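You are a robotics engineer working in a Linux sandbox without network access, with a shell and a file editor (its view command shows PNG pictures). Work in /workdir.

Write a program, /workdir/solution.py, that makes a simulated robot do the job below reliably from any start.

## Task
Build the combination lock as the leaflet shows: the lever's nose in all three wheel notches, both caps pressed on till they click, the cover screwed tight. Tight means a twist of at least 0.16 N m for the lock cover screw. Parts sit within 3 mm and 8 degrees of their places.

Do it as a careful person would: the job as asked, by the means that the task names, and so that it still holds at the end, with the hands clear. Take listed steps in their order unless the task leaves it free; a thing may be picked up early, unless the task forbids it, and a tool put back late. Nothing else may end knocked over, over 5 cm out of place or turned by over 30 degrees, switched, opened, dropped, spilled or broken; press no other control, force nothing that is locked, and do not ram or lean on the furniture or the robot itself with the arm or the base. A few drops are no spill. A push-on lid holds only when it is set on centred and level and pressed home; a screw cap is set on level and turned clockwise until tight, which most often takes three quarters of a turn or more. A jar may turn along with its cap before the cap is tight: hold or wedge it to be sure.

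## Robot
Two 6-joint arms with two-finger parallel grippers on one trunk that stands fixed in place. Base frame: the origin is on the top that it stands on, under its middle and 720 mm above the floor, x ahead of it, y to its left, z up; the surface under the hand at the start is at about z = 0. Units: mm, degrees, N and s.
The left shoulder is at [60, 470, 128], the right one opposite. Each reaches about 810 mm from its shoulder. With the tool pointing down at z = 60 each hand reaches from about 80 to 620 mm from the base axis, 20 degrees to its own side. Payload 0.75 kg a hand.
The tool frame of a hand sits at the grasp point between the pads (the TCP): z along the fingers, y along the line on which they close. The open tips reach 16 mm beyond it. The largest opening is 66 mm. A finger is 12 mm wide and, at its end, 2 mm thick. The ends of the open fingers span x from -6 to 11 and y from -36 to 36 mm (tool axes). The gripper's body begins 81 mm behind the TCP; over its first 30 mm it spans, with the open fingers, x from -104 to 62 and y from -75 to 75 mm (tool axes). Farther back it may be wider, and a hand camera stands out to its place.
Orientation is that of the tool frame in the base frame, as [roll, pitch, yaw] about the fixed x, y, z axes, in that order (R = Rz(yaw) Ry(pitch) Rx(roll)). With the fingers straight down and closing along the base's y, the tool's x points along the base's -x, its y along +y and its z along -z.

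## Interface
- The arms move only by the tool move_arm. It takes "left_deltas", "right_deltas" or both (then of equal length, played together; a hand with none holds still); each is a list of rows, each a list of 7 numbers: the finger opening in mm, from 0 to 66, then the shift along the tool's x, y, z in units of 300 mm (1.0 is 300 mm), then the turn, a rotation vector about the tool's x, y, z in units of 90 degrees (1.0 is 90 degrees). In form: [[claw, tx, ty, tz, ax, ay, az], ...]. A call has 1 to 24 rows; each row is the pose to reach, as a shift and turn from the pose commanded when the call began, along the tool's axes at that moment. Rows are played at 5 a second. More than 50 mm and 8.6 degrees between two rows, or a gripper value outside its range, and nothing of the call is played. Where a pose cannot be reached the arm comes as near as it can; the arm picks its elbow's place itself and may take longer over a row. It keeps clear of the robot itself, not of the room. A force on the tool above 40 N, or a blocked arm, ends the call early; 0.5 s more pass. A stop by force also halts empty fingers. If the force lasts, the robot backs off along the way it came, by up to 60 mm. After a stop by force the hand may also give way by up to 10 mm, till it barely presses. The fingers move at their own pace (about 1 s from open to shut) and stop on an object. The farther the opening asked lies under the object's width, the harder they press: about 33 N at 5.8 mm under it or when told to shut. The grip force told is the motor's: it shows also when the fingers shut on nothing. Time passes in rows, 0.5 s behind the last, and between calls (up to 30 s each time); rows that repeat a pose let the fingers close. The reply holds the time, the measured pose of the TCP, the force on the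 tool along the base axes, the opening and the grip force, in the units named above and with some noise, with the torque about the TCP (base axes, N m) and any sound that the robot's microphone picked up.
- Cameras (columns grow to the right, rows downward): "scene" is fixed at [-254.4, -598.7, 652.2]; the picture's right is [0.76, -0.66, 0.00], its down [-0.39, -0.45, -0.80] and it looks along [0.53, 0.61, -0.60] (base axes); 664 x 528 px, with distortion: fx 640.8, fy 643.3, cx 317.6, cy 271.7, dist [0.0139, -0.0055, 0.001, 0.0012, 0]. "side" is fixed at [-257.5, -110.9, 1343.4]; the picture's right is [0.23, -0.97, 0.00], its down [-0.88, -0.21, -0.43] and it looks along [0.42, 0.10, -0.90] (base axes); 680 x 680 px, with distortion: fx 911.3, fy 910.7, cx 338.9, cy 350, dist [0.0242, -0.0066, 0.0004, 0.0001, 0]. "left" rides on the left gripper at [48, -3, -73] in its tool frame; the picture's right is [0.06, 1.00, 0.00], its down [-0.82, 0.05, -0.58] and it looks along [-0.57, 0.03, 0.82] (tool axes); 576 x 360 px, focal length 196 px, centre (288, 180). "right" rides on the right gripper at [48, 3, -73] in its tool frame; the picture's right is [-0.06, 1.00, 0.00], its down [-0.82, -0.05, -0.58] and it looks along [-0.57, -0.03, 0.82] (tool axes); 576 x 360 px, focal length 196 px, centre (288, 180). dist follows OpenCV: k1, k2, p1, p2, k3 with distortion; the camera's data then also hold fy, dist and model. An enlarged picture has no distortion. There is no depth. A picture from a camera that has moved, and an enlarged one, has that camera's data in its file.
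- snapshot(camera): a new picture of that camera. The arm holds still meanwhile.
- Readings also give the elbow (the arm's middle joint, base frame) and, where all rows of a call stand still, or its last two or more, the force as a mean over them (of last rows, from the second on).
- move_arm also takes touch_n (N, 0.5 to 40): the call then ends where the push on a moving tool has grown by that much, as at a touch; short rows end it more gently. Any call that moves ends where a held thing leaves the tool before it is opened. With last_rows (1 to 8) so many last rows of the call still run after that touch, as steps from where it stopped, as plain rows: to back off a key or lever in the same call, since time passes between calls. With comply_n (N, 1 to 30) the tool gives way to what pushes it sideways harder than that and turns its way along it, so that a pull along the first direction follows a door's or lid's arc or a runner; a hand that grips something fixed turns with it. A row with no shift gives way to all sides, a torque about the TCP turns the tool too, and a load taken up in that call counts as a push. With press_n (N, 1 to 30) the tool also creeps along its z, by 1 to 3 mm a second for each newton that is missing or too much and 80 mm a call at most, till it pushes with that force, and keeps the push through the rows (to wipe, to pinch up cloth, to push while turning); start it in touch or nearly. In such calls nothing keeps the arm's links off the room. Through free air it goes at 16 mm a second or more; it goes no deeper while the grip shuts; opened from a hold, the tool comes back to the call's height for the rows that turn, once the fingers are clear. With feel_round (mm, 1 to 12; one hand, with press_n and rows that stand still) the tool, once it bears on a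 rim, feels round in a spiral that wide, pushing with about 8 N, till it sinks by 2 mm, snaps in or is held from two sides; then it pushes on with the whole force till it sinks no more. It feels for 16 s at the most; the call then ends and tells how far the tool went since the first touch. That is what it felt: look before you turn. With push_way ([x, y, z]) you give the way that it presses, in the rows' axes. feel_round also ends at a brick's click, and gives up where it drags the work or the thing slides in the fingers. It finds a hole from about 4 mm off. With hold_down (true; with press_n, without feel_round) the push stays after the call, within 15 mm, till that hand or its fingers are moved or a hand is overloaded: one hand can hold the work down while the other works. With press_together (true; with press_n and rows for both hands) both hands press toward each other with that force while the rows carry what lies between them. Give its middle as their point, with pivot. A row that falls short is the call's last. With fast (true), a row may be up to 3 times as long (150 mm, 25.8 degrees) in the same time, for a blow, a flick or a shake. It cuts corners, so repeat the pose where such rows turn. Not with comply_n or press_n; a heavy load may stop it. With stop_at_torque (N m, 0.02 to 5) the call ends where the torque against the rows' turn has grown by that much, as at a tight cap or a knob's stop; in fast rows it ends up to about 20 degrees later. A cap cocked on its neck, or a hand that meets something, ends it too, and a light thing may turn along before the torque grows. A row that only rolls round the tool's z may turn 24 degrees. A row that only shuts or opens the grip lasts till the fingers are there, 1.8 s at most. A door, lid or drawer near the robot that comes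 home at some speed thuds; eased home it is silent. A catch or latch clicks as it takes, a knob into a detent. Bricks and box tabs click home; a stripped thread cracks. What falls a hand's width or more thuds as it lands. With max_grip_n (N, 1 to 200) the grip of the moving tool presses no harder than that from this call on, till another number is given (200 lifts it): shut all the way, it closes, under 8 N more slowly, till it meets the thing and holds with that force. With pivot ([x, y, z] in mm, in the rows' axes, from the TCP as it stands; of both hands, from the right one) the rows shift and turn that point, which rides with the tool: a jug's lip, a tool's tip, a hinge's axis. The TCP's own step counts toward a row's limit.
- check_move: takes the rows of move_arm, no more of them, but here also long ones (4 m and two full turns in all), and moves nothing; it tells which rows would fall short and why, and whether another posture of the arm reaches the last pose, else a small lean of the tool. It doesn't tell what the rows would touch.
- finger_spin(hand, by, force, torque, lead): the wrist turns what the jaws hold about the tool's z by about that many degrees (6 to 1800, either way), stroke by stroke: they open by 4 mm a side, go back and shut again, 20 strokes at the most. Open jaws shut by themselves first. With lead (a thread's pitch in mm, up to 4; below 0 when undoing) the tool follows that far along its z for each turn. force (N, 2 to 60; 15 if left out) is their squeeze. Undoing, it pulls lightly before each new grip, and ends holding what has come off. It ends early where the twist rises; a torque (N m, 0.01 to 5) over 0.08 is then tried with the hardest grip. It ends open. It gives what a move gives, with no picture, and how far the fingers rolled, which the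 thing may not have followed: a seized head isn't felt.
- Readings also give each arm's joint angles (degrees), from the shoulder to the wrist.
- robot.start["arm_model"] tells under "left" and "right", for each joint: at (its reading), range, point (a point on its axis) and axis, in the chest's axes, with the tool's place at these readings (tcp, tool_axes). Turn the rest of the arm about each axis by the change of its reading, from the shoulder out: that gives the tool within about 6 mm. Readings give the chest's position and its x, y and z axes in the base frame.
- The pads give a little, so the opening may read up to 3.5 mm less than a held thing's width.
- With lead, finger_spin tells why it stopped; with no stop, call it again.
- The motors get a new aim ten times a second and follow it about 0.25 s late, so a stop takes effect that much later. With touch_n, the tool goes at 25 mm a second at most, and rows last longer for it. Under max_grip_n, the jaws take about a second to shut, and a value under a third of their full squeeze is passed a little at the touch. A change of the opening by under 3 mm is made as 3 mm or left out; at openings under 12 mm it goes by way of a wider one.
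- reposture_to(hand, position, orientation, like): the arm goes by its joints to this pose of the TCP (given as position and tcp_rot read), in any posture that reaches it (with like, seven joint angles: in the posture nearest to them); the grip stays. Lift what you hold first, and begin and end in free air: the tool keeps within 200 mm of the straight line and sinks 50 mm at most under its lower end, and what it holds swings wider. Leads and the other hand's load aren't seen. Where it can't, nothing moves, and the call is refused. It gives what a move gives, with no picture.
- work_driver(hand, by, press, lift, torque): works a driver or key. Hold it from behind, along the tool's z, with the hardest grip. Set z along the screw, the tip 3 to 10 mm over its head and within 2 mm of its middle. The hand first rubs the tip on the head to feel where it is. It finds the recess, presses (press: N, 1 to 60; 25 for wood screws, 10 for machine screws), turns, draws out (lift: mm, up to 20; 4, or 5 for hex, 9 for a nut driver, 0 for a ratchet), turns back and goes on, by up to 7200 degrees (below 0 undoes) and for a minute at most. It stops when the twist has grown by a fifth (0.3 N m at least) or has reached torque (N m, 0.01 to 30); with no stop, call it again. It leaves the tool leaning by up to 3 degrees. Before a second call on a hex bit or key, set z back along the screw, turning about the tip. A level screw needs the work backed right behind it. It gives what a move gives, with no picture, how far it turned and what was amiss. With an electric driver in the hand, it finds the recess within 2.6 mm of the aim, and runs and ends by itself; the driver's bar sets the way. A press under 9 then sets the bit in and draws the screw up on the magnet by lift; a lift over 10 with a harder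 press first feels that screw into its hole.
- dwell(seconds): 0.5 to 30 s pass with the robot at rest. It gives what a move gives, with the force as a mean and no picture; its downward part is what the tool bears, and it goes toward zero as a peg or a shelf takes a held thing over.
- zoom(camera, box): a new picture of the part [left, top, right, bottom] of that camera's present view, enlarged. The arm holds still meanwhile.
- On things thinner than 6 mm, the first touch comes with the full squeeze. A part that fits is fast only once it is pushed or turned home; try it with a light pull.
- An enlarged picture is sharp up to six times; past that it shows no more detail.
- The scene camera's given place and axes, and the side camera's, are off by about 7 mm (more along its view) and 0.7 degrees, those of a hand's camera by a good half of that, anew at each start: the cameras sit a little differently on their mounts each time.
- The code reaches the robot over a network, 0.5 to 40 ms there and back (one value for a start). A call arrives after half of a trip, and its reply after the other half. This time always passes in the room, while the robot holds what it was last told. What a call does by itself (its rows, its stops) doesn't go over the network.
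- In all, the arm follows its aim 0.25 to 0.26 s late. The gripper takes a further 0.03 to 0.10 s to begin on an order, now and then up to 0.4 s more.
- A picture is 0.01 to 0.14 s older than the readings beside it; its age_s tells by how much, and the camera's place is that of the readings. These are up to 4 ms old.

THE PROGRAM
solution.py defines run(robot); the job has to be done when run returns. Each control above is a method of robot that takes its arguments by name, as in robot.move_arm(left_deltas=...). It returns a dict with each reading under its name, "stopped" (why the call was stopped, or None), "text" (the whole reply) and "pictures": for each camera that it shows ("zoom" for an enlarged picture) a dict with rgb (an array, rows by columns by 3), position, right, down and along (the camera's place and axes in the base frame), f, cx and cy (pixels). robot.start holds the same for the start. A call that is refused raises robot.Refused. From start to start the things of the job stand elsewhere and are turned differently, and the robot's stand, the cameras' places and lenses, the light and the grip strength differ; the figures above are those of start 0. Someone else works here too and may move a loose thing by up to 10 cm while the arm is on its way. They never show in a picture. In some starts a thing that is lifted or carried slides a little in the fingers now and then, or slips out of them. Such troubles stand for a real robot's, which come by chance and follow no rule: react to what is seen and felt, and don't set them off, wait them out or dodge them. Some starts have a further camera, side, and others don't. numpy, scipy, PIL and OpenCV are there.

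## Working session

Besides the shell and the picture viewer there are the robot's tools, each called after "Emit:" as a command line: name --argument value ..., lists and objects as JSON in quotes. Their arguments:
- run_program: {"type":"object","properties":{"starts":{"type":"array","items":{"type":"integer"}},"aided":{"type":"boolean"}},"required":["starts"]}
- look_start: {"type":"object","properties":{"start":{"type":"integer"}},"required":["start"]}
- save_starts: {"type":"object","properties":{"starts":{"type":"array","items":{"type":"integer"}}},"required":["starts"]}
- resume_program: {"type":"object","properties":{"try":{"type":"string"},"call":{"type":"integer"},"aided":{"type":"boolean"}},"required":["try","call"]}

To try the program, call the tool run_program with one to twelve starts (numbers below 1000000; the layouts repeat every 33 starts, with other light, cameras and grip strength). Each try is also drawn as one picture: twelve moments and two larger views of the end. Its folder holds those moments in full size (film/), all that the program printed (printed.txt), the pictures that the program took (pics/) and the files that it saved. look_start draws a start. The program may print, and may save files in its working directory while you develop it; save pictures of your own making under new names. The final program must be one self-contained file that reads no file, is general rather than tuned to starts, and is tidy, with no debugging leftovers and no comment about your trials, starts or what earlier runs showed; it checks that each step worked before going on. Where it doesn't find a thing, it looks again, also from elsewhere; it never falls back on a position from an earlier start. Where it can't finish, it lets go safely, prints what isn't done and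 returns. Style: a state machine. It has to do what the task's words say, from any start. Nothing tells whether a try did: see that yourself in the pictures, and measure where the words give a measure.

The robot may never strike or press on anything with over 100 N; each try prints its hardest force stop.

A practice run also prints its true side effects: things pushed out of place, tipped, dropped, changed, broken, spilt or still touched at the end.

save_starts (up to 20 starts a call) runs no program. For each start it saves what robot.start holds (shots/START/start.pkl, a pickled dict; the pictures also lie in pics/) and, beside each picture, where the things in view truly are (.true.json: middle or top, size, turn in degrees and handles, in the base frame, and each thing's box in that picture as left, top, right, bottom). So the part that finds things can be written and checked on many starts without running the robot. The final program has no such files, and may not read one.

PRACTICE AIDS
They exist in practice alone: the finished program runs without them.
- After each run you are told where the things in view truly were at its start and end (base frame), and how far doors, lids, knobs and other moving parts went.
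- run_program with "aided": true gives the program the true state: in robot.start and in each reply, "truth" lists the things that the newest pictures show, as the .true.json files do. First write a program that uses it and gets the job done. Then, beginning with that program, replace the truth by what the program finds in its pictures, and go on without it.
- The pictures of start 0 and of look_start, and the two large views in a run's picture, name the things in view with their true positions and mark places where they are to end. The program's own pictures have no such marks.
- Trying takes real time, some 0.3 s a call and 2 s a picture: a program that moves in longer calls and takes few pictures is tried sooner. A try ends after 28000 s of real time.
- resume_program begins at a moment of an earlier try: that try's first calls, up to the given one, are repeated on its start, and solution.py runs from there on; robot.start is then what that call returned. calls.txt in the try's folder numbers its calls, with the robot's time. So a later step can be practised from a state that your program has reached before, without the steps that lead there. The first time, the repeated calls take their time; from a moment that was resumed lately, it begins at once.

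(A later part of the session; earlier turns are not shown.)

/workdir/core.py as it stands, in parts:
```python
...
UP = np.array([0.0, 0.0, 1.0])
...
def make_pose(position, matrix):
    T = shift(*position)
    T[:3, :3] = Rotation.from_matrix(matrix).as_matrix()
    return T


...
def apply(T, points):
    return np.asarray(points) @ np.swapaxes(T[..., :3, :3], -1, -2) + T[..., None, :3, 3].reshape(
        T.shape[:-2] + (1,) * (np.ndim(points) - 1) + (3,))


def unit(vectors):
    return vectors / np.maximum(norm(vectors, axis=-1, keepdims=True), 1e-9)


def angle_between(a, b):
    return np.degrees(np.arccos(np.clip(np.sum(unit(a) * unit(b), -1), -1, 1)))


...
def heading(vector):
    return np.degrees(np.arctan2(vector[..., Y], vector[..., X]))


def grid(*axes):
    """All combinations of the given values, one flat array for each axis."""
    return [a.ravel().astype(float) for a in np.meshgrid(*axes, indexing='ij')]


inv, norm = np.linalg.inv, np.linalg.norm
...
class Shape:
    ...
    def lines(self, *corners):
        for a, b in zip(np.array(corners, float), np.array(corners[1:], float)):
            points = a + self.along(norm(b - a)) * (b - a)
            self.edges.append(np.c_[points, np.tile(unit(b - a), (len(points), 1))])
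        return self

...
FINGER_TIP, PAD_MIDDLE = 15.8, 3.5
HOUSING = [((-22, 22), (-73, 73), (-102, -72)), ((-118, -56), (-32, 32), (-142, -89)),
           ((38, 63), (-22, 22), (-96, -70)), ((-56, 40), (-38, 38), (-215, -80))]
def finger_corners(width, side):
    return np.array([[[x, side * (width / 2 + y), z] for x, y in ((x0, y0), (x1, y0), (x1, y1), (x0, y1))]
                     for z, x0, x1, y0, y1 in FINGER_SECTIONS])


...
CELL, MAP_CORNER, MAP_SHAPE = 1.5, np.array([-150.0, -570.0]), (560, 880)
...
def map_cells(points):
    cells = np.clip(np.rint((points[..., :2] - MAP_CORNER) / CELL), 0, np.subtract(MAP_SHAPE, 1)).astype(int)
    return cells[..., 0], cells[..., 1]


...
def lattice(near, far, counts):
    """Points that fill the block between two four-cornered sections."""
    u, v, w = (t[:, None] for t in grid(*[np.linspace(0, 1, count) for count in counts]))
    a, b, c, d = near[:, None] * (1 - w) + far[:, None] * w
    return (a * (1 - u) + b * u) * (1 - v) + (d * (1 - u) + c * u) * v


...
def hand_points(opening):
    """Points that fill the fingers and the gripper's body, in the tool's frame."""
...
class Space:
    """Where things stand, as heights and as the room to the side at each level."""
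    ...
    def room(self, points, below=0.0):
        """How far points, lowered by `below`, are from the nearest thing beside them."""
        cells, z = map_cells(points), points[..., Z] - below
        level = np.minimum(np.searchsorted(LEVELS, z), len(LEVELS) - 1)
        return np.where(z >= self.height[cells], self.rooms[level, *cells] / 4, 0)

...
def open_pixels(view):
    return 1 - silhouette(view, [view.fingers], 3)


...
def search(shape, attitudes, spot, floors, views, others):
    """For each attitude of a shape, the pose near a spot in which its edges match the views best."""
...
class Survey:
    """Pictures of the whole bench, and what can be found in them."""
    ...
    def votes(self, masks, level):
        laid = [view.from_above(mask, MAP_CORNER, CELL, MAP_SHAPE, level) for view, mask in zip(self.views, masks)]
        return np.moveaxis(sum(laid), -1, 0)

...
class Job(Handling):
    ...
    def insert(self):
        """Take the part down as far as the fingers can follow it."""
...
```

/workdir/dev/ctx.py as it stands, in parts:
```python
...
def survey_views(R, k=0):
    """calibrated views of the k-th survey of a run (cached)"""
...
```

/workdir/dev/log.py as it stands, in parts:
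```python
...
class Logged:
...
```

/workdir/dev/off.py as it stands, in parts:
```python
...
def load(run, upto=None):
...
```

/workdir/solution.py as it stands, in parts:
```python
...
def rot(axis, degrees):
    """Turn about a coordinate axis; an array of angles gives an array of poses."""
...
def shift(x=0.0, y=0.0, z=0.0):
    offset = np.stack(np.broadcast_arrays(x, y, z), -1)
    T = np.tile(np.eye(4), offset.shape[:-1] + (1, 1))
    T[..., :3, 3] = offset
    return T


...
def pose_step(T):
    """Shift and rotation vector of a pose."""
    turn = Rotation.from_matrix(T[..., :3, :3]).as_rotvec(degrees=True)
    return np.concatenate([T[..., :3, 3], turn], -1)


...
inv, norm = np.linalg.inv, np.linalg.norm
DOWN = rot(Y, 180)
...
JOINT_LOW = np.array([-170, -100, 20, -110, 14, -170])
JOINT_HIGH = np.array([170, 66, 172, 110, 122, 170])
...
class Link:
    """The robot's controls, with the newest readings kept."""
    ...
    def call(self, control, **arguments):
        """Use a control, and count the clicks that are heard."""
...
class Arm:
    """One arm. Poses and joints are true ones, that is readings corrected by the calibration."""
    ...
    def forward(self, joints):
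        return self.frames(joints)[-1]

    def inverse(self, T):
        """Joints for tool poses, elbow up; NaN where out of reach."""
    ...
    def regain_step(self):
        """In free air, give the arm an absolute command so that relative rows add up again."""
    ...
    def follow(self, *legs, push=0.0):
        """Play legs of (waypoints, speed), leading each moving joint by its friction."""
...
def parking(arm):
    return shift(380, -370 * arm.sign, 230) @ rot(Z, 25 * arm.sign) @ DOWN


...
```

```bash
cd /workdir; cat src/20_arm.py; cat dev/ctx.py; cat /tmp/d6.py; ls runs 2>/dev/null | tail -3; ls -d */ | head -30
```

```text
# ---------------------------------------------------------------- arms

UPPER_ARM, FOREARM, HAND_LENGTH, ELBOW_CRANK = 305.9, 300.0, 199.74, 11.22
JOINT_LOW = np.array([-170, -100, 20, -110, 14, -170])
JOINT_HIGH = np.array([170, 66, 172, 110, 122, 170])
DEAD_BAND = np.array([0.3, 0.5, 0.5, 0.2, 0.2, 0.35])
RUN_UP = np.array([0.6, 0, 0, 1.0, 0, 1.0])
GIVE, LINK_WEIGHTS = 0.19e-3, np.array([5.6, 3.7, 6.3])    # degrees per N mm; N at elbow, wrist and tool
ROW_TURN, MAX_ROWS, WIDE_OPEN = 6.0, 24, 66.0


class Link:
    """The robot's controls, with the newest readings kept."""

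    def __init__(self, robot):
        self.robot, self.reading, self.clicks = robot, robot.start, 0

    def call(self, control, **arguments):
        """Use a control, and count the clicks that are heard."""
        try:
            reply = getattr(self.robot, control)(**arguments)
        except self.robot.Refused as refusal:
            raise Trouble(f'{control} was refused: {refusal}') from refusal
        if 'left_position' in reply:
            self.reading = reply
            self.clicks += any(line.startswith('heard') and ('snap' in line or 'click' in line)
                               for line in reply['text'].splitlines())
        return reply


class Arm:
    """One arm. Poses and joints are true ones, that is readings corrected by the calibration."""

    def __init__(self, link, side):
        self.link, self.side = link, side
        self.sign = -1 if side == 'left' else 1
        self.shoulder = np.array([60.0, -470.0 * self.sign, 128.0])
        self.stand = shift(*self.shoulder)      # where the shoulder truly is
        self.offset = np.zeros(6)
        self.trim = np.zeros(6)
        self.opening = WIDE_OPEN
        self.command = self.told_joints(self.read_pose())
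        self.aim = self.command.copy()
        self.in_step = False
        picture = link.reading['pictures'][side]
        self.lens = np.array([picture['cx'], picture['cy'], picture['f']], float)
        self.frame = np.array(np.shape(picture['rgb'])[1::-1])
        self.told_mount = inv(self.read_pose()) @ told_camera(picture)
        self.mount = self.told_mount.copy()

    def frames(self, joints):
        """Poses of the shoulder, the elbow, the wrist's three joints and the tool."""
        q = np.moveaxis(np.asarray(joints, float), -1, 0)
        waist = self.stand @ rot(Z, self.sign * q[0])
        elbow = waist @ rot(Y, q[1] + ELBOW_CRANK) @ shift(z=UPPER_ARM)
        wrist = elbow @ rot(Y, q[2] - 90 - ELBOW_CRANK) @ shift(x=FOREARM)
        hand = wrist @ rot(X, self.sign * q[3]) @ rot(Y, q[4]) @ rot(X, self.sign * q[5])
        return elbow, wrist, hand @ rot(Y, 90) @ shift(z=HAND_LENGTH)

    def forward(self, joints):
        return self.frames(joints)[-1]

    def inverse(self, T):
        """Joints for tool poses, elbow up; NaN where out of reach."""
        T = inv(self.stand) @ T
        wrist = T[..., :3, 3] - HAND_LENGTH * T[..., :3, Z]
        out, high = norm(wrist[..., :2], axis=-1), wrist[..., Z]
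        span = np.hypot(out, high)
        cosine = (UPPER_ARM ** 2 + span ** 2 - FOREARM ** 2) / (2 * UPPER_ARM * span)
        lean = np.arctan2(out, high) - np.arccos(np.where(abs(cosine) < 1, cosine, np.nan))
        pitch = np.degrees(np.arctan2(UPPER_ARM * np.cos(lean) - high, out - UPPER_ARM * np.sin(lean)))
        W = rot(Y, -pitch) @ rot(Z, -heading(wrist)) @ T @ rot(Y, -90)
        second = np.degrees(lean) - ELBOW_CRANK
        return np.stack([self.sign * heading(wrist), second, pitch + 90 - second,
                         self.sign * np.degrees(np.arctan2(W[..., 1, 0], -W[..., 2, 0])),
                         np.degrees(np.arccos(np.clip(W[..., 0, 0], -1, 1))),
                         self.sign * np.degrees(np.arctan2(W[..., 0, 1], W[..., 0, 2]))], -1)

    def read(self, name):
        return self.link.reading[f'{self.side}_{name}']

    def read_pose(self):
        turn = Rotation.from_euler('xyz', self.read('tcp_rot'), degrees=True)
        return make_pose(self.read('position'), turn.as_matrix())

    def told_joints(self, T):
        """The joint readings that go with a tool pose as the robot tells it."""
        return self.inverse(self.stand @ shift(*-self.shoulder) @ T)

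    @property
    def joints(self):
        return self.told_joints(self.read_pose()) + self.offset

    @property
    def pose(self):
        return self.forward(self.joints)

    def command_for(self, joints, push=0.0):
        """The command under which the soft arm hangs at these joints and pushes straight down."""
        frames = self.frames(joints + np.vstack([np.zeros(6), 0.1 * np.eye(6)]))
        energy = sum(weight * frame[:, Z, 3] for weight, frame in zip(LINK_WEIGHTS - (0, 0, push), frames))
        return joints - self.offset + self.trim + GIVE * (energy[1:] - energy[0]) / np.radians(0.1)

    def send(self, commands, **options):
        """Play joint commands as rows; tells whether all of them were played."""
        for first in range(0, len(commands), MAX_ROWS):
            chunk = np.array(commands[first:first + MAX_ROWS])
            steps = pose_step(inv(self.forward(self.command)) @ self.forward(chunk))
            rows = [[float(self.opening), *map(float, step / ([300] * 3 + [90] * 3))] for step in steps]
            reply = self.link.call('move_arm', **{f'{self.side}_deltas': rows}, **options)
            self.command = chunk[-1]
            if reply['stopped'] or 'out of reach' in reply['text']:
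                self.lose_step()
                return False
        return True

    def lose_step(self):
        """After a stop the robot holds the arm where it is; count further rows from there."""
        self.aim = self.joints
        self.command, self.in_step = self.command_for(self.aim), False

    def regain_step(self):
        """In free air, give the arm an absolute command so that relative rows add up again."""
        self.aim, self.trim = self.joints, np.zeros(6)
        self.command = self.command_for(self.aim)
        T = shift(*self.shoulder) @ inv(self.stand) @ self.forward(self.command)
        angles = Rotation.from_matrix(T[:3, :3]).as_euler('xyz', degrees=True)
        self.link.call('reposture_to', hand=self.side, position=T[:3, 3].tolist(),
                       orientation=angles.tolist(), like=np.insert(self.command, 2, 0).tolist())
        self.in_step = True

    def between(self, path, speed):
        """Joints along a path of waypoints, at most `speed` mm or a row's turn apart."""
        fine = np.vstack([np.linspace(a, b, 8, endpoint=False) for a, b in zip(path, path[1:])] + [path[-1]])
        poses = self.forward(fine)
        steps = pose_step(inv(poses[:-1]) @ poses[1:])
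        effort = np.maximum(norm(steps[:, :3], axis=1) / speed, norm(steps[:, 3:], axis=1) / ROW_TURN)
        clock = np.r_[0, np.cumsum(effort + 1e-9)]
        ticks = np.linspace(0, clock[-1], int(np.ceil(clock[-1])) + 1)[1:]
        return np.array([np.interp(ticks, clock, joint) for joint in fine.T]).T

    def follow(self, *legs, push=0.0):
        """Play legs of (waypoints, speed), leading each moving joint by its friction."""
        commands, drive = [], np.zeros(6)
        for waypoints, speed in legs:
            if np.isnan(waypoints).any():
                raise Trouble('a pose is out of reach')
            for aim in self.between(np.vstack([self.aim, waypoints]), speed):
                drive, self.aim = np.clip(drive + (aim - self.aim) / 0.1, -1, 1), aim
                commands.append(self.command_for(aim, push) + DEAD_BAND * drive)
        return self.send(commands + commands[-1:])

    def straight(self, start, end):
        """Waypoints on the line between two poses."""
        step = pose_step(inv(start) @ end)
        count = int(norm(step[:3]) / 12) + 1
        return self.inverse(np.array([start @ small_pose(step * k / count) for k in range(1, count + 1)]))

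    def go(self, T, speed, push=0.0):
        return self.follow((self.straight(self.forward(self.aim), T), speed), push=push)

    def come_down(self, T, clear=0.0, speed=5.0):
        """Come down onto a pose, each joint from the same side every time and in line from `clear` above it."""
        above, in_line = shift(z=clear + 14) @ T, shift(z=clear) @ T
        approach = self.straight(self.forward(self.aim), above)
        run_up = approach[-1:] - RUN_UP
        descent = np.vstack([self.straight(above, in_line), self.straight(in_line, T)])
        return self.follow((approach, 18), (run_up, 18), (descent, speed))

    def learn_trim(self, gain):
        self.trim -= np.clip(gain * (self.joints - self.aim), -1, 1)

    def land(self, T, tolerance, clear=0.0, tries=4):
        """Come down onto a pose in free air, again and again until it is met."""
        for attempt in range(tries):
            if not self.come_down(T, clear):
                raise Trouble('the arm met something on its way down')
            error = self.pose[:3, 3] - T[:3, 3]
            note('  land', error, (self.joints - self.aim)) #dev
            self.learn_trim(0.5 if attempt else 0.8)
            if norm(error * (1, 1, 0.7)) < tolerance:
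                break

    def roll(self, degrees):
        """Turn the last joint alone."""
        steps = np.outer(np.linspace(0, degrees, int(abs(degrees) / 20) + 2)[1:], np.eye(6)[5])
        self.aim = self.aim + steps[-1]
        return self.send(self.command + steps)

    def grip(self, opening):
        """Work the fingers on the spot; gives the opening they reach."""
        self.opening = float(np.clip(opening, 0, WIDE_OPEN))
        self.send([self.command] * 2)
        return self.read('grip_width')


def told_camera(picture):
    return make_pose(picture['position'], np.array([picture['right'], picture['down'], picture['along']]).T)


"""replay context of a dev run: R = Run('028_start3'); R.job(call), R.view(job, call), R.lines(regex)"""
from dev.off import *
import core, gzip, re
class _U(pickle.Unpickler):
    def persistent_load(s, k): return vars(core).get(k)
    def find_class(s, m, n): return getattr(core, n) if not m.startswith(('numpy', 'collections', 'builtins')) else super().find_class(m, n)
class Run:
    def __init__(s, run):
        s.d = d = '/workdir/runs/' + run; s.L = L = pickle.load(open(d + '/log.pkl', 'rb'))
        fs = sorted((f for f in glob.glob(d + '/pics/*.png') if '/000_' not in f), key=lambda f: int(os.path.basename(f).split('_')[0]))
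        s.files = dict(zip([i for i, l in enumerate(L) if l[0] in ('snapshot', 'zoom')], fs))
        s.states = sorted(int(f.split('_')[-1][:-4]) for f in glob.glob(d + '/state_*.pkl'))
        s.notes = [(int(l[1:l.index(']')]), l[l.index(']') + 1:].strip()) for l in open(d + '/notes.txt') if re.match(r'\[\d+\]', l)]
    def lines(s, pat): return [(n, l) for n, l in s.notes if re.search(pat, l)]
    def job(s, call):
        n = max(k for k in s.states if k <= call)
        with gzip.open(f'{s.d}/state_{n}.pkl') as f: job = _U(f).load()[0]
        for a in job.arms:
            if not hasattr(a, 'stand'): a.stand = shift(*a.shoulder)
        job.link.reading = s.reading(call); return job
    def reading(s, call): return next(r for n, kw, r in s.L[call::-1] if 'left_position' in r)
    def view(s, job, call):
        n, kw, r = s.L[call]; job.link.reading = s.reading(call)
        p = dict(list(r['pictures'].values())[0]); p['rgb'] = cv2.imread(s.files[call])[..., ::-1].copy()
        return View(job.arms[kw['camera'] == 'right'], p)
def overlay(v, things, others=()):
    im = np.clip(v.rgb[..., ::-1] * min(2., 110 / np.median(v.rgb)), 0, 255).astype('uint8').copy()
    for shape, pose in things:
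        for p in seen_edges(shape, pose, v, others)[1]: cv2.circle(im, tuple((p * 16).astype(int)), 10, (0, 255, 0), -1, cv2.LINE_AA, 4)
    return im
def survey_views(R, k=0):
    """calibrated views of the k-th survey of a run (cached)"""
    ends = [n for n, l in R.notes if l.startswith('CAL')]; begins = [n for n, l in R.notes if l.startswith('== survey')]
    end = ends[k]; begin = max(b for b in begins if b < end)
    job = R.job(min(s for s in R.states if s >= end)) if any(s >= end for s in R.states) else R.job(end)
    path = f'/tmp/sv_{os.path.basename(R.d)}_{k}.pkl'; calls = [i for i in range(begin, end + 1) if R.L[i][0] == 'zoom']
    if k and R.L[begin][0] == 'zoom': calls = calls[1:]
    if os.path.exists(path):
        arms, cors = pickle.load(open(path, 'rb'))
        for a, d in zip(job.arms, arms): a.offset, a.mount, a.stand = d
        views = [R.view(job, i) for i in calls]
        for v, c in zip(views, cors): v.correction = c; v.update()
    else:
        for a in job.arms: a.mount = a.told_mount
        views = [R.view(job, i) for i in calls]; calibrate(job.arms, views)
        pickle.dump(([(a.offset, a.mount, a.stand) for a in job.arms], [v.correction for v in views]), open(path, 'wb'))
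    return job, views
import sys; sys.path.insert(0,'/workdir')
from dev.ctx import *
import core
R = Run('031_start28')
job, views = survey_views(R)
core.note = lambda *a: print(*[np.round(x,1) if isinstance(x,np.ndarray) else x for x in a]) if a[0]=='FOUND' and ('spring' in a[1] or 'screw ' in a[1]) else None
t=time.time()
B = Bench(); B.take_stock(Survey(views)); print(time.time()-t)
for q in B.loose: print(q.name, None if q.pose is None else q.middle.round(), end='; ')
pickle.dump([(q.name, q.pose) for q in B.loose], open('/tmp/b28.pkl','wb'))
job.bench = B
for q in B.parts[:11]: q.fitted=True
B.place_lock(B.lock.pose)
job.part = B.parts[11]; job.park = lambda arm: None; job.looked_closer=True; job.shunned=[]
core.note = lambda *a: print(*[np.round(x,1) if isinstance(x,np.ndarray) else x for x in a])
print(job.plan().__name__)
033_start56
033_start57
033_start60
dev/
exp/
pics/
runs/
shots/
src/
start0/
```

```bash
cd /workdir; cat > /tmp/e1.py <<'EOF'
import sys; sys.path.insert(0,'/workdir')
from dev.ctx import *
import core, re
for run in ('033_start56','031_start23'):
    R = Run(run)
    for i,(n,kw,r) in enumerate(R.L):
        t = r.get('text','') if isinstance(r,dict) else ''
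        if "robot's body" in t:
            print(run,i,n,list(kw)[:1],[l for l in t.splitlines() if 'body' in l])
            side = list(kw)[0].split('_')[0]
            print('   ', np.round(r[side+'_position'],1), np.round(r[side+'_tcp_rot'],1), r[side+'_grip_width'], np.round(r[side+'_joint angles'],0), np.round(r[side+'_elbow']))
    for n,l in R.lines('PLAN.*(plunger|spring)'): print(n,l[:260])
EOF
./py -W ignore /tmp/e1.py; grep -n "HOUSING" -A3 src/*.py | head -30; grep -rl "robot's body" runs/*/notes.txt | head -20
```

```text
033_start56 672 move_arm ['left_deltas'] ["left hand out of reach, approached as far as the arm can: row 1 (row 1: the arm would meet the robot's body; short by 8.0 mm and 0.0 degrees)"]
    [69.6 20.4 56.6] [-178.5  -22.5  179.8] 22.8 [79. 26.  0. 90. 24. 69. 69.] [ 95. 290. 373.]
033_start56 777 move_arm ['left_deltas'] ["left hand out of reach, approached as far as the arm can: row 1 (row 1: the arm would meet the robot's body; short by 7.0 mm and 0.0 degrees)"]
    [69.6 20.7 57.1] [-178.3  -22.5  179.7] 23.8 [79. 25.  0. 91. 24. 69. 69.] [ 95. 291. 373.]
649 PLAN spring left 3.7 final tilts [10, 10] [ 82.  21. 103.  12.  57.  76.] [ 56.  18. 100.   7.  69.  39.] pt [ 1.94  0.   18.16]
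668 PLAN plunger left 6.7 final tilts [25, 25] [78. 29. 93. 27. 66. 65.] [52. 25. 90. 15. 85. 33.] pt [-1.15  0.   18.77]
773 PLAN plunger left 9.4 final tilts [25, 25] [78. 30. 93. 27. 66. 65.] [ 47.  16. 106.  27.  67.  65.] pt [-1.15  0.   18.77]
031_start23 386 move_arm ['left_deltas'] ["left hand out of reach, approached as far as the arm can: row 1 (row 1: the arm would meet the robot's body; short by 8.0 mm and 0.0 degrees)"]
    [68.  19.4 57.7] [-178.3  -22.6  179.9] 22.8 [79. 26.  0. 90. 24. 69. 70.] [ 94. 290. 373.]
031_start23 486 move_arm ['left_deltas'] ["left hand out of reach, approached as far as the arm can: row 5 (row 5: the arm would meet the robot's body; short by 5.0 mm and 1.0 degrees)"]
    [72.2 20.3 43.5] [-178.4  -22.2  179.9] 24.2 [79. 27.  0. 91. 24. 67. 68.] [ 96. 285. 369.]
362 PLAN spring left 3.7 final tilts [10, 10] [ 82.  22. 103.  12.  57.  76.] [ 56.  18. 100.   7.  69.  39.] pt [ 1.94  0.   18.16]
382 PLAN plunger left 6.8 final tilts [25, 25] [78. 30. 93. 27. 66. 65.] [52. 26. 90. 15. 85. 33.] pt [-1.15  0.   18.77]
482 PLAN plunger left 9.9 final tilts [25, 25] [78. 29. 92. 27. 66. 65.] [ 63.  29.  83.  -5.  92. -11.] pt [-1.15  0.   23.77]
583 PLAN plunger left 11.1 [190.   -10.    10.91] tilts [40, 40] [  73.   24.  109.   54.   51. -114.] [  60.   42.   73.   39.   80. -117.] pt [10.57  0.   17.23]
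596 PLAN plunger left 3.7 final tilts [5, 5] [75. 40. 69. -0. 77.  0.] [  62.   10.  110.   -5.   57. -130.] pt [ 2.54  0.   19.76]
src/40_shape.py:111:HOUSING = [((-22, 22), (-73, 73), (-102, -72)), ((-118, -56), (-32, 32), (-142, -89)),
src/40_shape.py-112-           ((38, 63), (-22, 22), (-96, -70)), ((-56, 40), (-38, 38), (-215, -80))]
src/40_shape.py-113-
src/40_shape.py-114-
--
src/60_space.py:58:    for spans in HOUSING:
src/60_space.py-59-        blocks.append(np.transpose(grid(*[np.linspace(a, b, int((b - a) / 22) + 2) for a, b in spans])))
src/60_space.py-60-    return np.vstack(blocks)
src/60_space.py-61-
runs/009_start0/notes.txt
runs/012_start0/notes.txt
runs/031_start23/notes.txt
runs/033_start56/notes.txt
```

```bash
cd /workdir; ls exp | head -40; grep -l check_move exp/* dev/* 2>/dev/null; grep -n "TROUBLE\|WATCHDOG" runs/033_start56/notes.txt | cut -c1-200; sed -n 95,135p src/40_shape.py; cat build.py
```

```text
base.py
e1.py
e2.py
e3.py
e4.py
kin.py
dev/e6.py
315:[274] TROUBLE look_closer Trouble('the post cap is not to be seen')
420:[443] TROUBLE align Trouble('the arm was stopped on its way')
627:[672] TROUBLE grasp Trouble('the arm met something on its way down')
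645:[777] TROUBLE grasp Trouble('the arm met something on its way down')
649:[784] WATCHDOG

    def hides(self, points, eye, margin):
        """Which points the solids, grown by `margin`, hide from `eye`."""
        hidden = np.zeros(len(points), bool)
        for faces in self.faces:
            start = faces[:, :3] @ points.T + faces[:, 3:] - margin
            rise = faces[:, :3] @ eye[:, None] + faces[:, 3:] - margin - start
            cross = -start / np.where(rise == 0, 1e-9, rise)
            enter = np.where(rise < 0, cross, 0).max(0)
            hidden |= np.maximum(enter, 0) < np.where(rise >= 0, cross, 1).min(0)
        return hidden


FINGER_SECTIONS = np.array([  # z, x from, x to, inner face, outer face
    [15.8, -1.1, 8.8, -0.3, 1.1], [-25, -16.5, 16.5, 4.0, 19.5], [-52, -27, 27, 7.0, 27], [-72, -27, 27, 7.0, 27]])
FINGER_TIP, PAD_MIDDLE = 15.8, 3.5
HOUSING = [((-22, 22), (-73, 73), (-102, -72)), ((-118, -56), (-32, 32), (-142, -89)),
           ((38, 63), (-22, 22), (-96, -70)), ((-56, 40), (-38, 38), (-215, -80))]


def finger_corners(width, side):
    return np.array([[[x, side * (width / 2 + y), z] for x, y in ((x0, y0), (x1, y0), (x1, y1), (x0, y1))]
                     for z, x0, x1, y0, y1 in FINGER_SECTIONS])


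@lru_cache(maxsize=None)
def finger_shape(width):
    shape = Shape(1.5)
    for side in (-1, 1):
        sections = finger_corners(width, side)
        shape.solids += [np.vstack(sections[:2]), np.vstack(sections[1:])]
        shape.lines(*sections[0], sections[0, 0])
        for tip, knuckle in zip(*sections[:2]):
            shape.lines(tip, knuckle)
    return shape


def seen_edges(shape, pose, view, others=()):
    """The edge samples of a placed shape that a view shows: points, pixels, normals and pixels per mm."""
    eye = apply(inv(pose), view.eye)
    points, tangents = shape.outline(eye)
"""python3 build.py [dev files...]  -> solution.py; lines that end in #dev are left out of the final build"""
import glob, sys
text = ''.join(open(f).read() for f in sorted(glob.glob('/workdir/src/*.py'))).rstrip() + '\n'
open('/workdir/core.py', 'w').write(text + 'def note(*a): pass\ncheckpoint = note_trouble = note\n')
if len(sys.argv) == 1:
    text = ''.join(l for l in text.splitlines(True) if not l.rstrip().endswith('#dev'))
for f in sys.argv[1:]:
    text += '\n\n' + open(f).read()
open('/workdir/solution.py', 'w').write(text)
print(len(text.splitlines()), 'lines')
```

```bash
cd /workdir; grep -n "check_move" -B3 -A6 dev/e6.py | head -50; sed -n 296,318p runs/033_start56/notes.txt | cut -c1-260; echo ...; sed -n 405,424p runs/033_start56/notes.txt | cut -c1-260; cat dev/log.py
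```

```text
19-            for y in (0,):
20-                P = [shift(x, y, 20) @ rot(Z, yaw) @ DOWN for x in range(160, 30, -10)]
21-                rows = [[30, *map(float, pose_step(inv(T) @ p) / ([300] * 3 + [90] * 3))] for p in P]
22:                note(yaw, link.call('check_move', right_deltas=rows)['text'][:900])
23-    finally:
24-        save_log()
[256]   fit 83 POST_CAP [-0.18 -0.2  -0.    0.    0.    0.  ] score 0.01 n 154
[256] AT post cap 0.01 154
[256]   fit 84 POST_CAP [ 0.33  0.3   0.01  0.    0.   -0.  ] score 0.01 n 160
[256]   hollow -0.36 flipped 0.01 -1.0
[256] == plan post cap call 256 t 465.9 real 1257 cpu 141
[256] PLAN post cap left 3.2 final tilts [5, 5] [81. 35. 80.  2. 70. 20.] [ 61.   6. 110.   0.  68.   2.] pt [ 2.93  0.   17.78]
[257] == approach post cap call 257 t 470.9 real 1262 cpu 141
[259]   land [ 0.3  -0.79  1.76] [ 0.03 -0.19 -0.04 -0.14 -0.11  0.19]
[260]   fit 85 POST_CAP [ 1.59  1.43 -0.01  0.   -0.   -0.  ] score 0.02 n 171
[260] AT post cap 0.02 171
[260]   fit 86 POST_CAP [-0.02  0.47 -0.01  0.    0.    0.  ] score 0.02 n 169
[260]   hollow 0.34 flipped 0.02 1.0
[260] == look_closer post cap call 260 t 477.0 real 1268 cpu 142
[267] CLOSER post cap [127.   5.] 3 0.0 False
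[267] == plan post cap call 267 t 493.0 real 1291 cpu 145
[267] == look_closer post cap call 267 t 493.0 real 1291 cpu 145
[274] CLOSER post cap [127.   5.] 3 0.0 False
[274] == plan post cap call 274 t 512.8 real 1316 cpu 150
[274] == look_closer post cap call 274 t 512.8 real 1316 cpu 150
[274] TROUBLE look_closer Trouble('the post cap is not to be seen')
[274] == clear post cap call 274 t 512.8 real 1316 cpu 150
[279] == survey post cap call 279 t 525.3 real 1328 cpu 150
[279] RSS 349
...
[434] SEATED post cap [-0.2   0.14  1.15 -0.05  0.53  0.  ] [0.6, 0.59, 0.56]
[434] == choose post cap call 434 t 858.0 real 1888 cpu 226
[434] RSS 386
[434] == plan bolt call 434 t 858.0 real 1888 cpu 226
[434] PLAN bolt left 4.2 final tilts [5, 5] [ 87.   7. 123.   6.  51.  79.] [  69.   15.  105.   -6.   59. -107.] pt [ 2.37  0.2  25.75]
[434] == approach bolt call 434 t 858.0 real 1889 cpu 226
[436]   land [ 0.08  1.03 -0.89] [ 0.1  -0.07  0.27 -0.22 -0.19  0.36]
[437]   fit 109 BOLT [-0.14  0.21  0.49 -0.05  0.09 -0.01] score 0.69 n 290
[437] AT bolt 0.69 290
[437] == grasp bolt call 437 t 864.8 real 1895 cpu 226
[438]   land [-0.14 -2.    0.82] [ 0.01  0.16 -0.43  0.07  0.19 -0.05]
[439]   land [-0.07 -0.2  -0.16] [-0.01  0.12 -0.12  0.04  0.13 -0.06]
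[440]   grip 56.8 26.2 miss [-0.56  0.   -0.29]
[441] == align bolt call 441 t 874.9 real 1905 cpu 227
[443]   >> move_arm stopped in row 12 (left hand): the held thing left the tool; the commanded pose is now the measured one
[443] TROUBLE align Trouble('the arm was stopped on its way')
[443] == put_back bolt call 443 t 883.7 real 1916 cpu 227
[444] == clear bolt call 444 t 884.6 real 1917 cpu 227
[452] == survey bolt call 452 t 898.1 real 1928 cpu 227
[452] RSS 386
import pickle, time
np.set_printoptions(precision=2, suppress=True, linewidth=200)
LOG = []
def _strip(r):
    d = {k: v for k, v in r.items() if k != 'pictures'}
    d['pictures'] = {c: {k: v for k, v in p.items() if k != 'rgb'} for c, p in (r.get('pictures') or {}).items()}
    return d
class Logged:
    def __init__(s, robot):
        s.robot = robot; s.start = robot.start; s.Refused = robot.Refused
        LOG.append(('start', {}, _strip(robot.start)))
    def __getattr__(s, name):
        def f(**kw):
            r = getattr(s.robot, name)(**kw); LOG.append((name, kw, _strip(r)))
            extra = [l for l in r.get('text', '').splitlines() if l.split(':')[0].split('_')[0] not in ('left', 'right', 't', 'chest position', 'chest axes') and 'allow a turn' not in l]
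            if extra and name not in ('zoom', 'snapshot'): note('  >>', name, ' | '.join(extra)[:400])
            return r
        return f
def save_log(): pickle.dump(LOG, open('log.pkl', 'wb'))
_out = None
def note(*a):
    global _out
    if _out is None: _out = open('notes.txt', 'a')
    print(f'[{len(LOG)-1}]', *a, file=_out, flush=True)
```

```bash
cd /workdir; cp solution.py /tmp/solution_033_dev.py; cat > dev/e7.py <<'EOF'
def run(robot):
    link = Link(Logged(robot)); rng = np.random.default_rng(1); out = []
    try:
        for side in ('left', 'right'):
            arm = Arm(link, side); arm.regain_step()
            arm.follow(([arm.inverse(shift(230, -40 * arm.sign, 160) @ DOWN)], 40))
            n = 0
            while n < 170:
                az, z = -arm.sign * rng.uniform(-40, 90), rng.choice([8, 20, 35, 60, 90])
                way, tilt, yaw = rng.uniform(0, 360), rng.uniform(0, 55), rng.uniform(0, 360)
                opening = float(rng.choice([22, 22, 40, 66]))
                radii = np.r_[np.arange(190, 120, -10), np.arange(120, 35, -5)]
                R = rot(Z, way) @ rot(Y, tilt) @ rot(Z, yaw - way) @ DOWN
                P = np.array([shift(r * np.cos(np.radians(az)), r * np.sin(np.radians(az)), z) @ R for r in radii])
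                q = np.nan_to_num(arm.inverse(P), nan=999)
                if not ((q > JOINT_LOW) & (q < JOINT_HIGH)).all() or abs(q[0, 5] - arm.aim[5]) > 165: continue
                T = arm.forward(arm.command)
                rows = [[opening, *map(float, pose_step(inv(T) @ p) / ([300] * 3 + [90] * 3))] for p in P]
                try: text = link.call('check_move', **{side + '_deltas': rows})['text']
                except Trouble as e: text = str(e)
                out.append((side, opening, P, text)); n += 1
            arm.follow(([arm.inverse(parking(arm))], 40))
    finally:
        pickle.dump(out, open('checks.pkl', 'wb'))
EOF
python3 build.py dev/log.py dev/e7.py
```

```text
2331 lines
```

Emit:
run_program --starts '[0]'

```text
start 0: the program crashed; ended at 12 s after 173 calls; force stops 0; side effects: none; picture: runs/034_start0/film.png
truly, at the start (base frame, mm): brass lock wheel middle [409.0, 357.0, 21.0], turned -58.0 degrees; wheel spacer middle [490.0, 366.0, 20.0], turned -93.0 degrees; steel lock wheel middle [320.0, 271.0, 21.0], turned -153.0 degrees; wheel spacer middle [487.0, 308.0, 20.0], turned -93.0 degrees; copper lock wheel middle [324.0, 361.0, 21.0], turned -23.0 degrees; wheel spacer middle [484.0, 250.0, 20.0], turned -93.0 degrees; drive disc middle [405.0, 267.0, 21.0], turned -93.0 degrees; lock bolt middle [150.0, -320.0, 18.0], turned -67.0 degrees; lock lever middle [143.0, 115.0, 12.0], turned -61.0 degrees; relock spring middle [377.0, -324.0, 8.0], turned -1.0 degrees; relock plunger middle [394.0, -52.0, 11.0], turned 170.0 degrees; lock cover middle [437.0, 51.0, 39.0], turned 79.0 degrees; post cap middle [161.0, 56.0, 6.0], turned 44.0 degrees; lever cap middle [167.0, -217.0, 6.0], turned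 -114.0 degrees; lock cover screw middle [192.0, -88.0, 4.0], turned 26.0 degrees; lock cover screw middle [98.0, -219.0, 4.0], turned -57.0 degrees
truly, at the end (base frame, mm): brass lock wheel middle [409.0, 357.0, 21.0], turned -58.0 degrees; wheel spacer middle [490.0, 366.0, 20.0], turned -93.0 degrees; steel lock wheel middle [320.0, 271.0, 21.0], turned -153.0 degrees; wheel spacer middle [487.0, 308.0, 20.0], turned -93.0 degrees; copper lock wheel middle [324.0, 361.0, 21.0], turned -23.0 degrees; wheel spacer middle [484.0, 250.0, 20.0], turned -93.0 degrees; drive disc middle [405.0, 267.0, 21.0], turned -93.0 degrees; lock bolt middle [150.0, -320.0, 18.0], turned -67.0 degrees; lock lever middle [143.0, 115.0, 12.0], turned -61.0 degrees; relock spring middle [377.0, -324.0, 8.0], turned -1.0 degrees; relock plunger middle [394.0, -52.0, 11.0], turned 170.0 degrees; lock cover middle [437.0, 51.0, 39.0], turned 79.0 degrees; post cap middle [161.0, 56.0, 6.0], turned 44.0 degrees; lever cap middle [167.0, -217.0, 6.0], turned -114.0 degrees; lock cover screw middle [192.0, -88.0, 4.0], turned 26.0 degrees; lock cover screw middle [98.0, -219.0, 4.0], turned -57.0 degrees
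Traceback (most recent call last):
  File "solution.py", line 2312, in run
    arm = Arm(link, side); arm.regain_step()
  File "solution.py", line 138, in __init__
    picture = link.reading['pictures'][side]
              ~~~~~~~~~~~~~~~~~~~~~~~~^^^^^^
KeyError: 'right'
```

```bash
cd /workdir; cat > /tmp/e2.py <<'EOF'
import sys; sys.path.insert(0,'/workdir')
from dev.off import *
import re
out = pickle.load(open('runs/034_start0/checks.pkl','rb'))
for o in out[:3]: print(o[3][:700]); print()
EOF
./py -W ignore /tmp/e2.py
```

```text
left hand would fall short: row 19, 20, 21, 22, 23, 24 (row 19: the arm would meet the robot's body; short by 5.0 mm and 0.0 degrees; no clear posture reaches the last pose from here)

left hand would fall short: row 11, 12, 13, 14, 15, 16, 17, 18, 19, 20, 21, 22, 23, 24 (row 11: the arm would meet the robot's body; short by 7.0 mm and 0.0 degrees; no clear posture reaches the last pose from here)

left hand would fall short: row 6, 7, 8, 9, 10, 11, 12, 13, 14, 15, 16, 17, 18, 19, 20, 21, 22, 23, 24 (row 6: the arm would meet the robot's body; short by 4.0 mm and 0.0 degrees; no clear posture reaches the last pose from here)
```

```bash
cd /workdir; cat > /tmp/e2.py <<'EOF'
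import sys; sys.path.insert(0,'/workdir')
from dev.off import *
import re, core
out = pickle.load(open('runs/034_start0/checks.pkl','rb'))
S = Space(np.zeros(MAP_SHAPE, np.float32), [])
rows=[]
for side,op,P,text in out:
    m = re.search(r"row (\d+): ([^;]*); short by ([\d.]+) mm", text)
    if not m: print('none', text[:100]); continue
    k=int(m[1])-1
    if 'body' not in m[2]: print(m[2]); continue
    if k==0: print('first row'); continue
    T=P[k].copy(); T[:2,3]+= float(m[3])*unit(T[:2,3])
    # my model's limit
    fine = np.array([shift(*(d*unit(T[:2,3])))@T for d in np.arange(40,-41,-1.)])
    pts=hand_points(op)
    back = np.maximum(FINGER_TIP - pts[:, Z], 0)
    W=apply(fine,pts); W[...,2]=np.maximum(W[...,2],8)
    spare = S.room(W, 0.3+0.05*back)-(0.5+0.05*back)
    ok=(spare>0).all(1); lim = 40-np.argmin(ok) if not ok.all() else -41
    rows.append((lim, norm(T[:2,3]), heading(T[:2,3]), T[2,3], op, angle_between(T[:3,2],-UP), *(T[:2,2]@unit(T[:2,3]),T[:2,0]@unit(T[:2,3]),T[:2,1]@unit(T[:2,3])), T))
rows.sort(key=lambda r:r[0])
print('model limit minus true limit (neg = model too bold): r az z open tilt zr xr yr')
for r in rows[:45]: print(*np.round(r[:-1],2))
print(np.percentile([r[0] for r in rows],[10,25,50,75,90]))
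pickle.dump([(r[4],r[-1]) for r in rows],open('/tmp/lim.pkl','wb'))
EOF
./py -W ignore /tmp/e2.py
```

```text
first row
joint 6 at its end (1 is at the shoulder)
the arm would meet the other arm
none every row is in reach
joint 6 at its end (1 is at the shoulder)
joint 6 at its end (1 is at the shoulder)
joint 6 at its end (1 is at the shoulder)
none every row is in reach
joint 6 at its end (1 is at the shoulder)
none every row is in reach
first row
first row
none every row is in reach
the arm would meet the other arm
model limit minus true limit (neg = model too bold): r az z open tilt zr xr yr
-14.0 96.0 72.02 35.0 22.0 18.88 -0.29 -0.28 0.92
-14.0 91.0 -15.87 35.0 22.0 35.03 -0.43 0.34 0.84
-13.0 96.0 32.73 35.0 22.0 21.23 -0.28 -0.23 0.93
-12.0 69.0 15.59 90.0 22.0 38.02 -0.54 -0.12 0.83
-10.0 73.0 -25.63 90.0 22.0 29.89 -0.21 0.28 0.94
-10.0 83.0 -23.08 20.0 22.0 32.73 -0.51 0.51 0.69
-8.0 73.0 4.43 90.0 40.0 54.79 -0.33 0.04 -0.94
-7.0 90.0 55.37 60.0 22.0 12.75 -0.02 0.38 0.92
-7.0 84.0 10.34 35.0 22.0 47.92 -0.71 -0.45 0.54
-6.0 80.0 -5.64 60.0 22.0 40.75 -0.49 0.33 0.81
-6.0 81.0 67.18 20.0 40.0 44.35 -0.65 0.54 0.53
-5.0 81.0 18.28 8.0 22.0 37.45 -0.61 -0.57 0.56
-5.0 81.0 -10.89 35.0 22.0 37.75 -0.6 -0.66 0.45
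-5.0 88.0 -30.6 60.0 40.0 28.02 -0.29 0.19 0.94
-5.0 64.0 27.49 90.0 22.0 43.79 -0.62 -0.3 0.72
-2.0 112.0 67.08 8.0 22.0 7.3 -0.05 0.41 0.91
-1.0 111.0 -32.41 8.0 40.0 3.76 -0.04 -0.48 -0.88
0.0 57.0 -14.95 90.0 22.0 24.11 -0.38 -0.77 -0.51
0.0 111.0 21.27 8.0 40.0 13.62 -0.04 0.24 0.97
1.0 75.0 -24.65 60.0 22.0 32.97 -0.29 0.52 -0.81
1.0 76.0 78.07 35.0 66.0 45.24 -0.69 -0.66 -0.3
1.0 78.0 -12.95 60.0 22.0 13.94 -0.23 0.07 -0.97
1.0 78.0 14.57 8.0 40.0 27.71 -0.46 -0.71 0.53
2.0 112.0 81.12 35.0 66.0 0.87 -0.02 0.85 -0.52
3.0 70.0 26.54 60.0 66.0 52.18 -0.71 0.1 -0.69
3.0 72.0 -18.71 60.0 22.0 53.05 -0.59 0.06 0.8
3.0 54.0 14.81 90.0 22.0 41.22 -0.46 -0.81 -0.35
3.0 61.0 37.36 60.0 66.0 50.24 -0.65 -0.62 0.44
4.0 96.0 33.12 35.0 66.0 50.69 -0.09 -0.51 0.85
4.0 99.0 11.49 8.0 66.0 16.65 -0.28 0.18 0.94
4.0 86.0 -30.46 35.0 40.0 8.33 -0.11 -0.75 -0.65
4.0 78.0 76.01 60.0 22.0 8.34 -0.03 -0.78 0.63
5.0 96.0 6.95 35.0 40.0 0.11 -0.0 -0.62 -0.78
5.0 73.0 20.12 60.0 22.0 21.83 -0.31 -0.56 -0.77
5.0 93.0 24.78 35.0 40.0 1.11 0.02 -0.72 0.7
5.0 86.0 5.75 60.0 40.0 0.97 -0.0 -0.61 -0.79
6.0 104.0 54.22 20.0 40.0 8.84 -0.11 -0.42 0.9
6.0 97.0 7.2 35.0 66.0 30.89 -0.2 -0.1 0.98
7.0 117.0 57.77 8.0 22.0 2.57 0.04 -0.25 0.97
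7.0 58.0 52.42 60.0 66.0 33.19 -0.48 -0.87 0.14
8.0 144.0 57.55 8.0 22.0 53.94 0.37 -0.13 0.92
8.0 120.0 45.85 20.0 22.0 11.64 0.13 0.27 0.95
8.0 106.0 -19.39 8.0 66.0 28.07 -0.12 -0.29 -0.95
8.0 98.0 -18.34 8.0 66.0 41.65 -0.17 0.69 -0.7
8.0 173.0 -26.76 8.0 22.0 41.21 0.6 -0.17 0.78
[-1.5   7.   18.   31.25 40.  ]
```

```bash
cd /workdir; cat > /tmp/e3.py <<'EOF'
import sys; sys.path.insert(0,'/workdir')
from dev.off import *
import re, core
L = pickle.load(open('/tmp/lim.pkl','rb'))
def parts(op):
    B={}
    for side in (-1,1):
        tip,kn,root,_=finger_corners(op,side)
        B['tip%+d'%side]=lattice(tip,kn,(4,2,10)); B['kn%+d'%side]=lattice(kn,root,(5,3,4))
    for k,spans in enumerate(HOUSING):
        B['h%d'%k]=np.transpose(grid(*[np.linspace(a,b,int((b-a)/8)+2) for a,b in spans]))
    return B
def prof(T,op):
    o={}
    for n,p in parts(op).items():
        W=apply(T,p); r=norm(W[:,:2],axis=1); z=W[:,2]
        d=np.min([np.hypot(np.maximum(r-R,0),np.maximum(z-H,0))+np.minimum(np.maximum(r-R,z-H),0) for R,H in ((56,70),(38,110),(20,590))],0)
        k=d.argmin(); o[n]=(round(d[k]),round(r[k]),round(z[k]))
    return sorted(o.items(),key=lambda kv:kv[1][0])[:2]
res=[]
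for op,T in L: res.append((prof(T,66)[0][1][0], prof(T,66), round(T[2,3])))
res.sort(key=lambda r:-r[0])
for r in res[:22]: print(r)
print(np.percentile([r[0] for r in res],[5,25,50,75,95]))
for pos,rot_,op in (([69.6,20.4,56.6+8],[-178.5,-22.5,179.8],22.8),([72.2,20.3,43.5+8],[-178.4,-22.2,179.9],24.2)):
    T=make_pose(pos,Rotation.from_euler('xyz',rot_,degrees=True).as_matrix()); print(prof(T,op), prof(T,66))
EOF
./py -W ignore /tmp/e3.py
```

```text
(7, [('h1', (7, 27, 126)), ('h3', (10, 46, 116))], 35)
(0, [('tip-1', (0, 56, 40)), ('kn-1', (5, 57, 75))], 35)
(0, [('tip-1', (0, 56, 32)), ('kn-1', (8, 61, 76))], 20)
(0, [('kn-1', (0, 56, 48)), ('h0', (0, 49, 70))], 8)
(-1, [('tip-1', (-1, 55, 42)), ('kn-1', (16, 70, 79))], 35)
(-1, [('tip+1', (-1, 55, 45)), ('tip-1', (19, 75, 12))], 35)
(-2, [('tip-1', (-2, 54, 17)), ('kn-1', (2, 58, 64))], 20)
(-2, [('tip-1', (-2, 54, 39)), ('kn-1', (-1, 55, 44))], 35)
(-2, [('tip-1', (-2, 54, 47)), ('kn-1', (-2, 54, 47))], 8)
(-2, [('h0', (-2, 54, 44)), ('h3', (3, 23, 174))], 8)
(-3, [('tip+1', (-3, 35, 103)), ('kn+1', (9, 44, 117))], 90)
(-3, [('tip+1', (-3, 35, 82)), ('h2', (4, 24, 181))], 90)
(-3, [('kn-1', (-3, 53, 61)), ('tip-1', (2, 58, 33))], 8)
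(-3, [('tip+1', (-3, 35, 73)), ('kn+1', (16, 54, 115))], 60)
(-3, [('tip+1', (-3, 53, 62)), ('kn+1', (-3, 53, 62))], 35)
(-3, [('tip-1', (-3, 53, 66)), ('kn-1', (-2, 54, 64))], 35)
(-3, [('h0', (-3, 53, 64)), ('kn-1', (15, 71, 31))], 8)
(-3, [('h0', (-3, 17, 146)), ('tip-1', (0, 55, 70))], 60)
(-4, [('tip-1', (-4, 52, 65)), ('kn-1', (3, 58, 72))], 35)
(-4, [('tip-1', (-4, 52, 64)), ('kn-1', (2, 54, 72))], 35)
(-4, [('tip-1', (-4, 52, 51)), ('kn-1', (22, 74, 81))], 35)
(-4, [('tip+1', (-4, 42, 66)), ('kn+1', (20, 58, 106))], 90)
[-19. -15.  -9.  -6.  -2.]
[('tip-1', (0, 56, 54)), ('tip+1', (8, 64, 53))] [('tip-1', (1, 57, 54)), ('h2', (18, 38, 154))]
[('tip-1', (3, 59, 41)), ('tip+1', (10, 66, 40))] [('tip-1', (4, 60, 41)), ('kn-1', (17, 69, 82))]
```

```bash
cd /workdir; grep -c "CAL" runs/033_start49/notes.txt; grep "TROUBLE" runs/033_start49/notes.txt | cut -c1-150; cat > /tmp/e4.py <<'EOF'
import sys; sys.path.insert(0,'/workdir')
from dev.ctx import *
import core
R = Run('033_start49')
for k in range(len(R.lines('^CAL'))):
    job, views = survey_views(R,k)
    S = Survey(views)
    cnt = S.votes([np.dstack([open_pixels(v)]*3) for v in views], 5)[0]
    for x in (-35,-15,10):
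        print(k, x, cnt[map_cells(np.c_[np.full(15,x), np.arange(-350,351,50)].astype(float))])
EOF
./py -W ignore /tmp/e4.py
```

```text
4
[298] TROUBLE look_closer Trouble('the lever is not to be seen')
[425] TROUBLE look_closer Trouble('there is no clear way')
[549] TROUBLE look_closer Trouble('the lever is not to be seen')
[684] TROUBLE look_closer Trouble('the lever is not to be seen')
0 -35 [2 2 2 2 1 1 2 2 3 4 3 4 3 4 4]
0 -15 [2 2 2 2 3 1 1 2 4 5 3 4 4 4 4]
0 10 [2 3 2 2 4 5 3 3 5 4 4 4 4 4 5]
1 -35 [3 3 2 1 2 3 1 3 2 2 2 3 2 4 4]
1 -15 [3 3 2 1 4 6 3 3 3 4 3 4 4 4 4]
1 10 [3 3 3 2 5 6 6 4 6 6 7 6 5 5 4]
2 -35 [3 4 4 4 3 3 3 3 2 4 5 2 2 3 3]
2 -15 [3 4 4 4 3 3 5 3 3 4 6 6 2 3 3]
2 10 [3 4 4 4 4 5 5 4 4 5 6 5 5 3 3]
3 -35 [1 2 3 1 3 3 4 2 2 1 4 3 3 3 5]
3 -15 [1 3 2 3 3 3 4 2 3 3 5 4 4 4 5]
3 10 [3 4 3 3 3 4 5 5 4 4 6 5 5 6 5]
```

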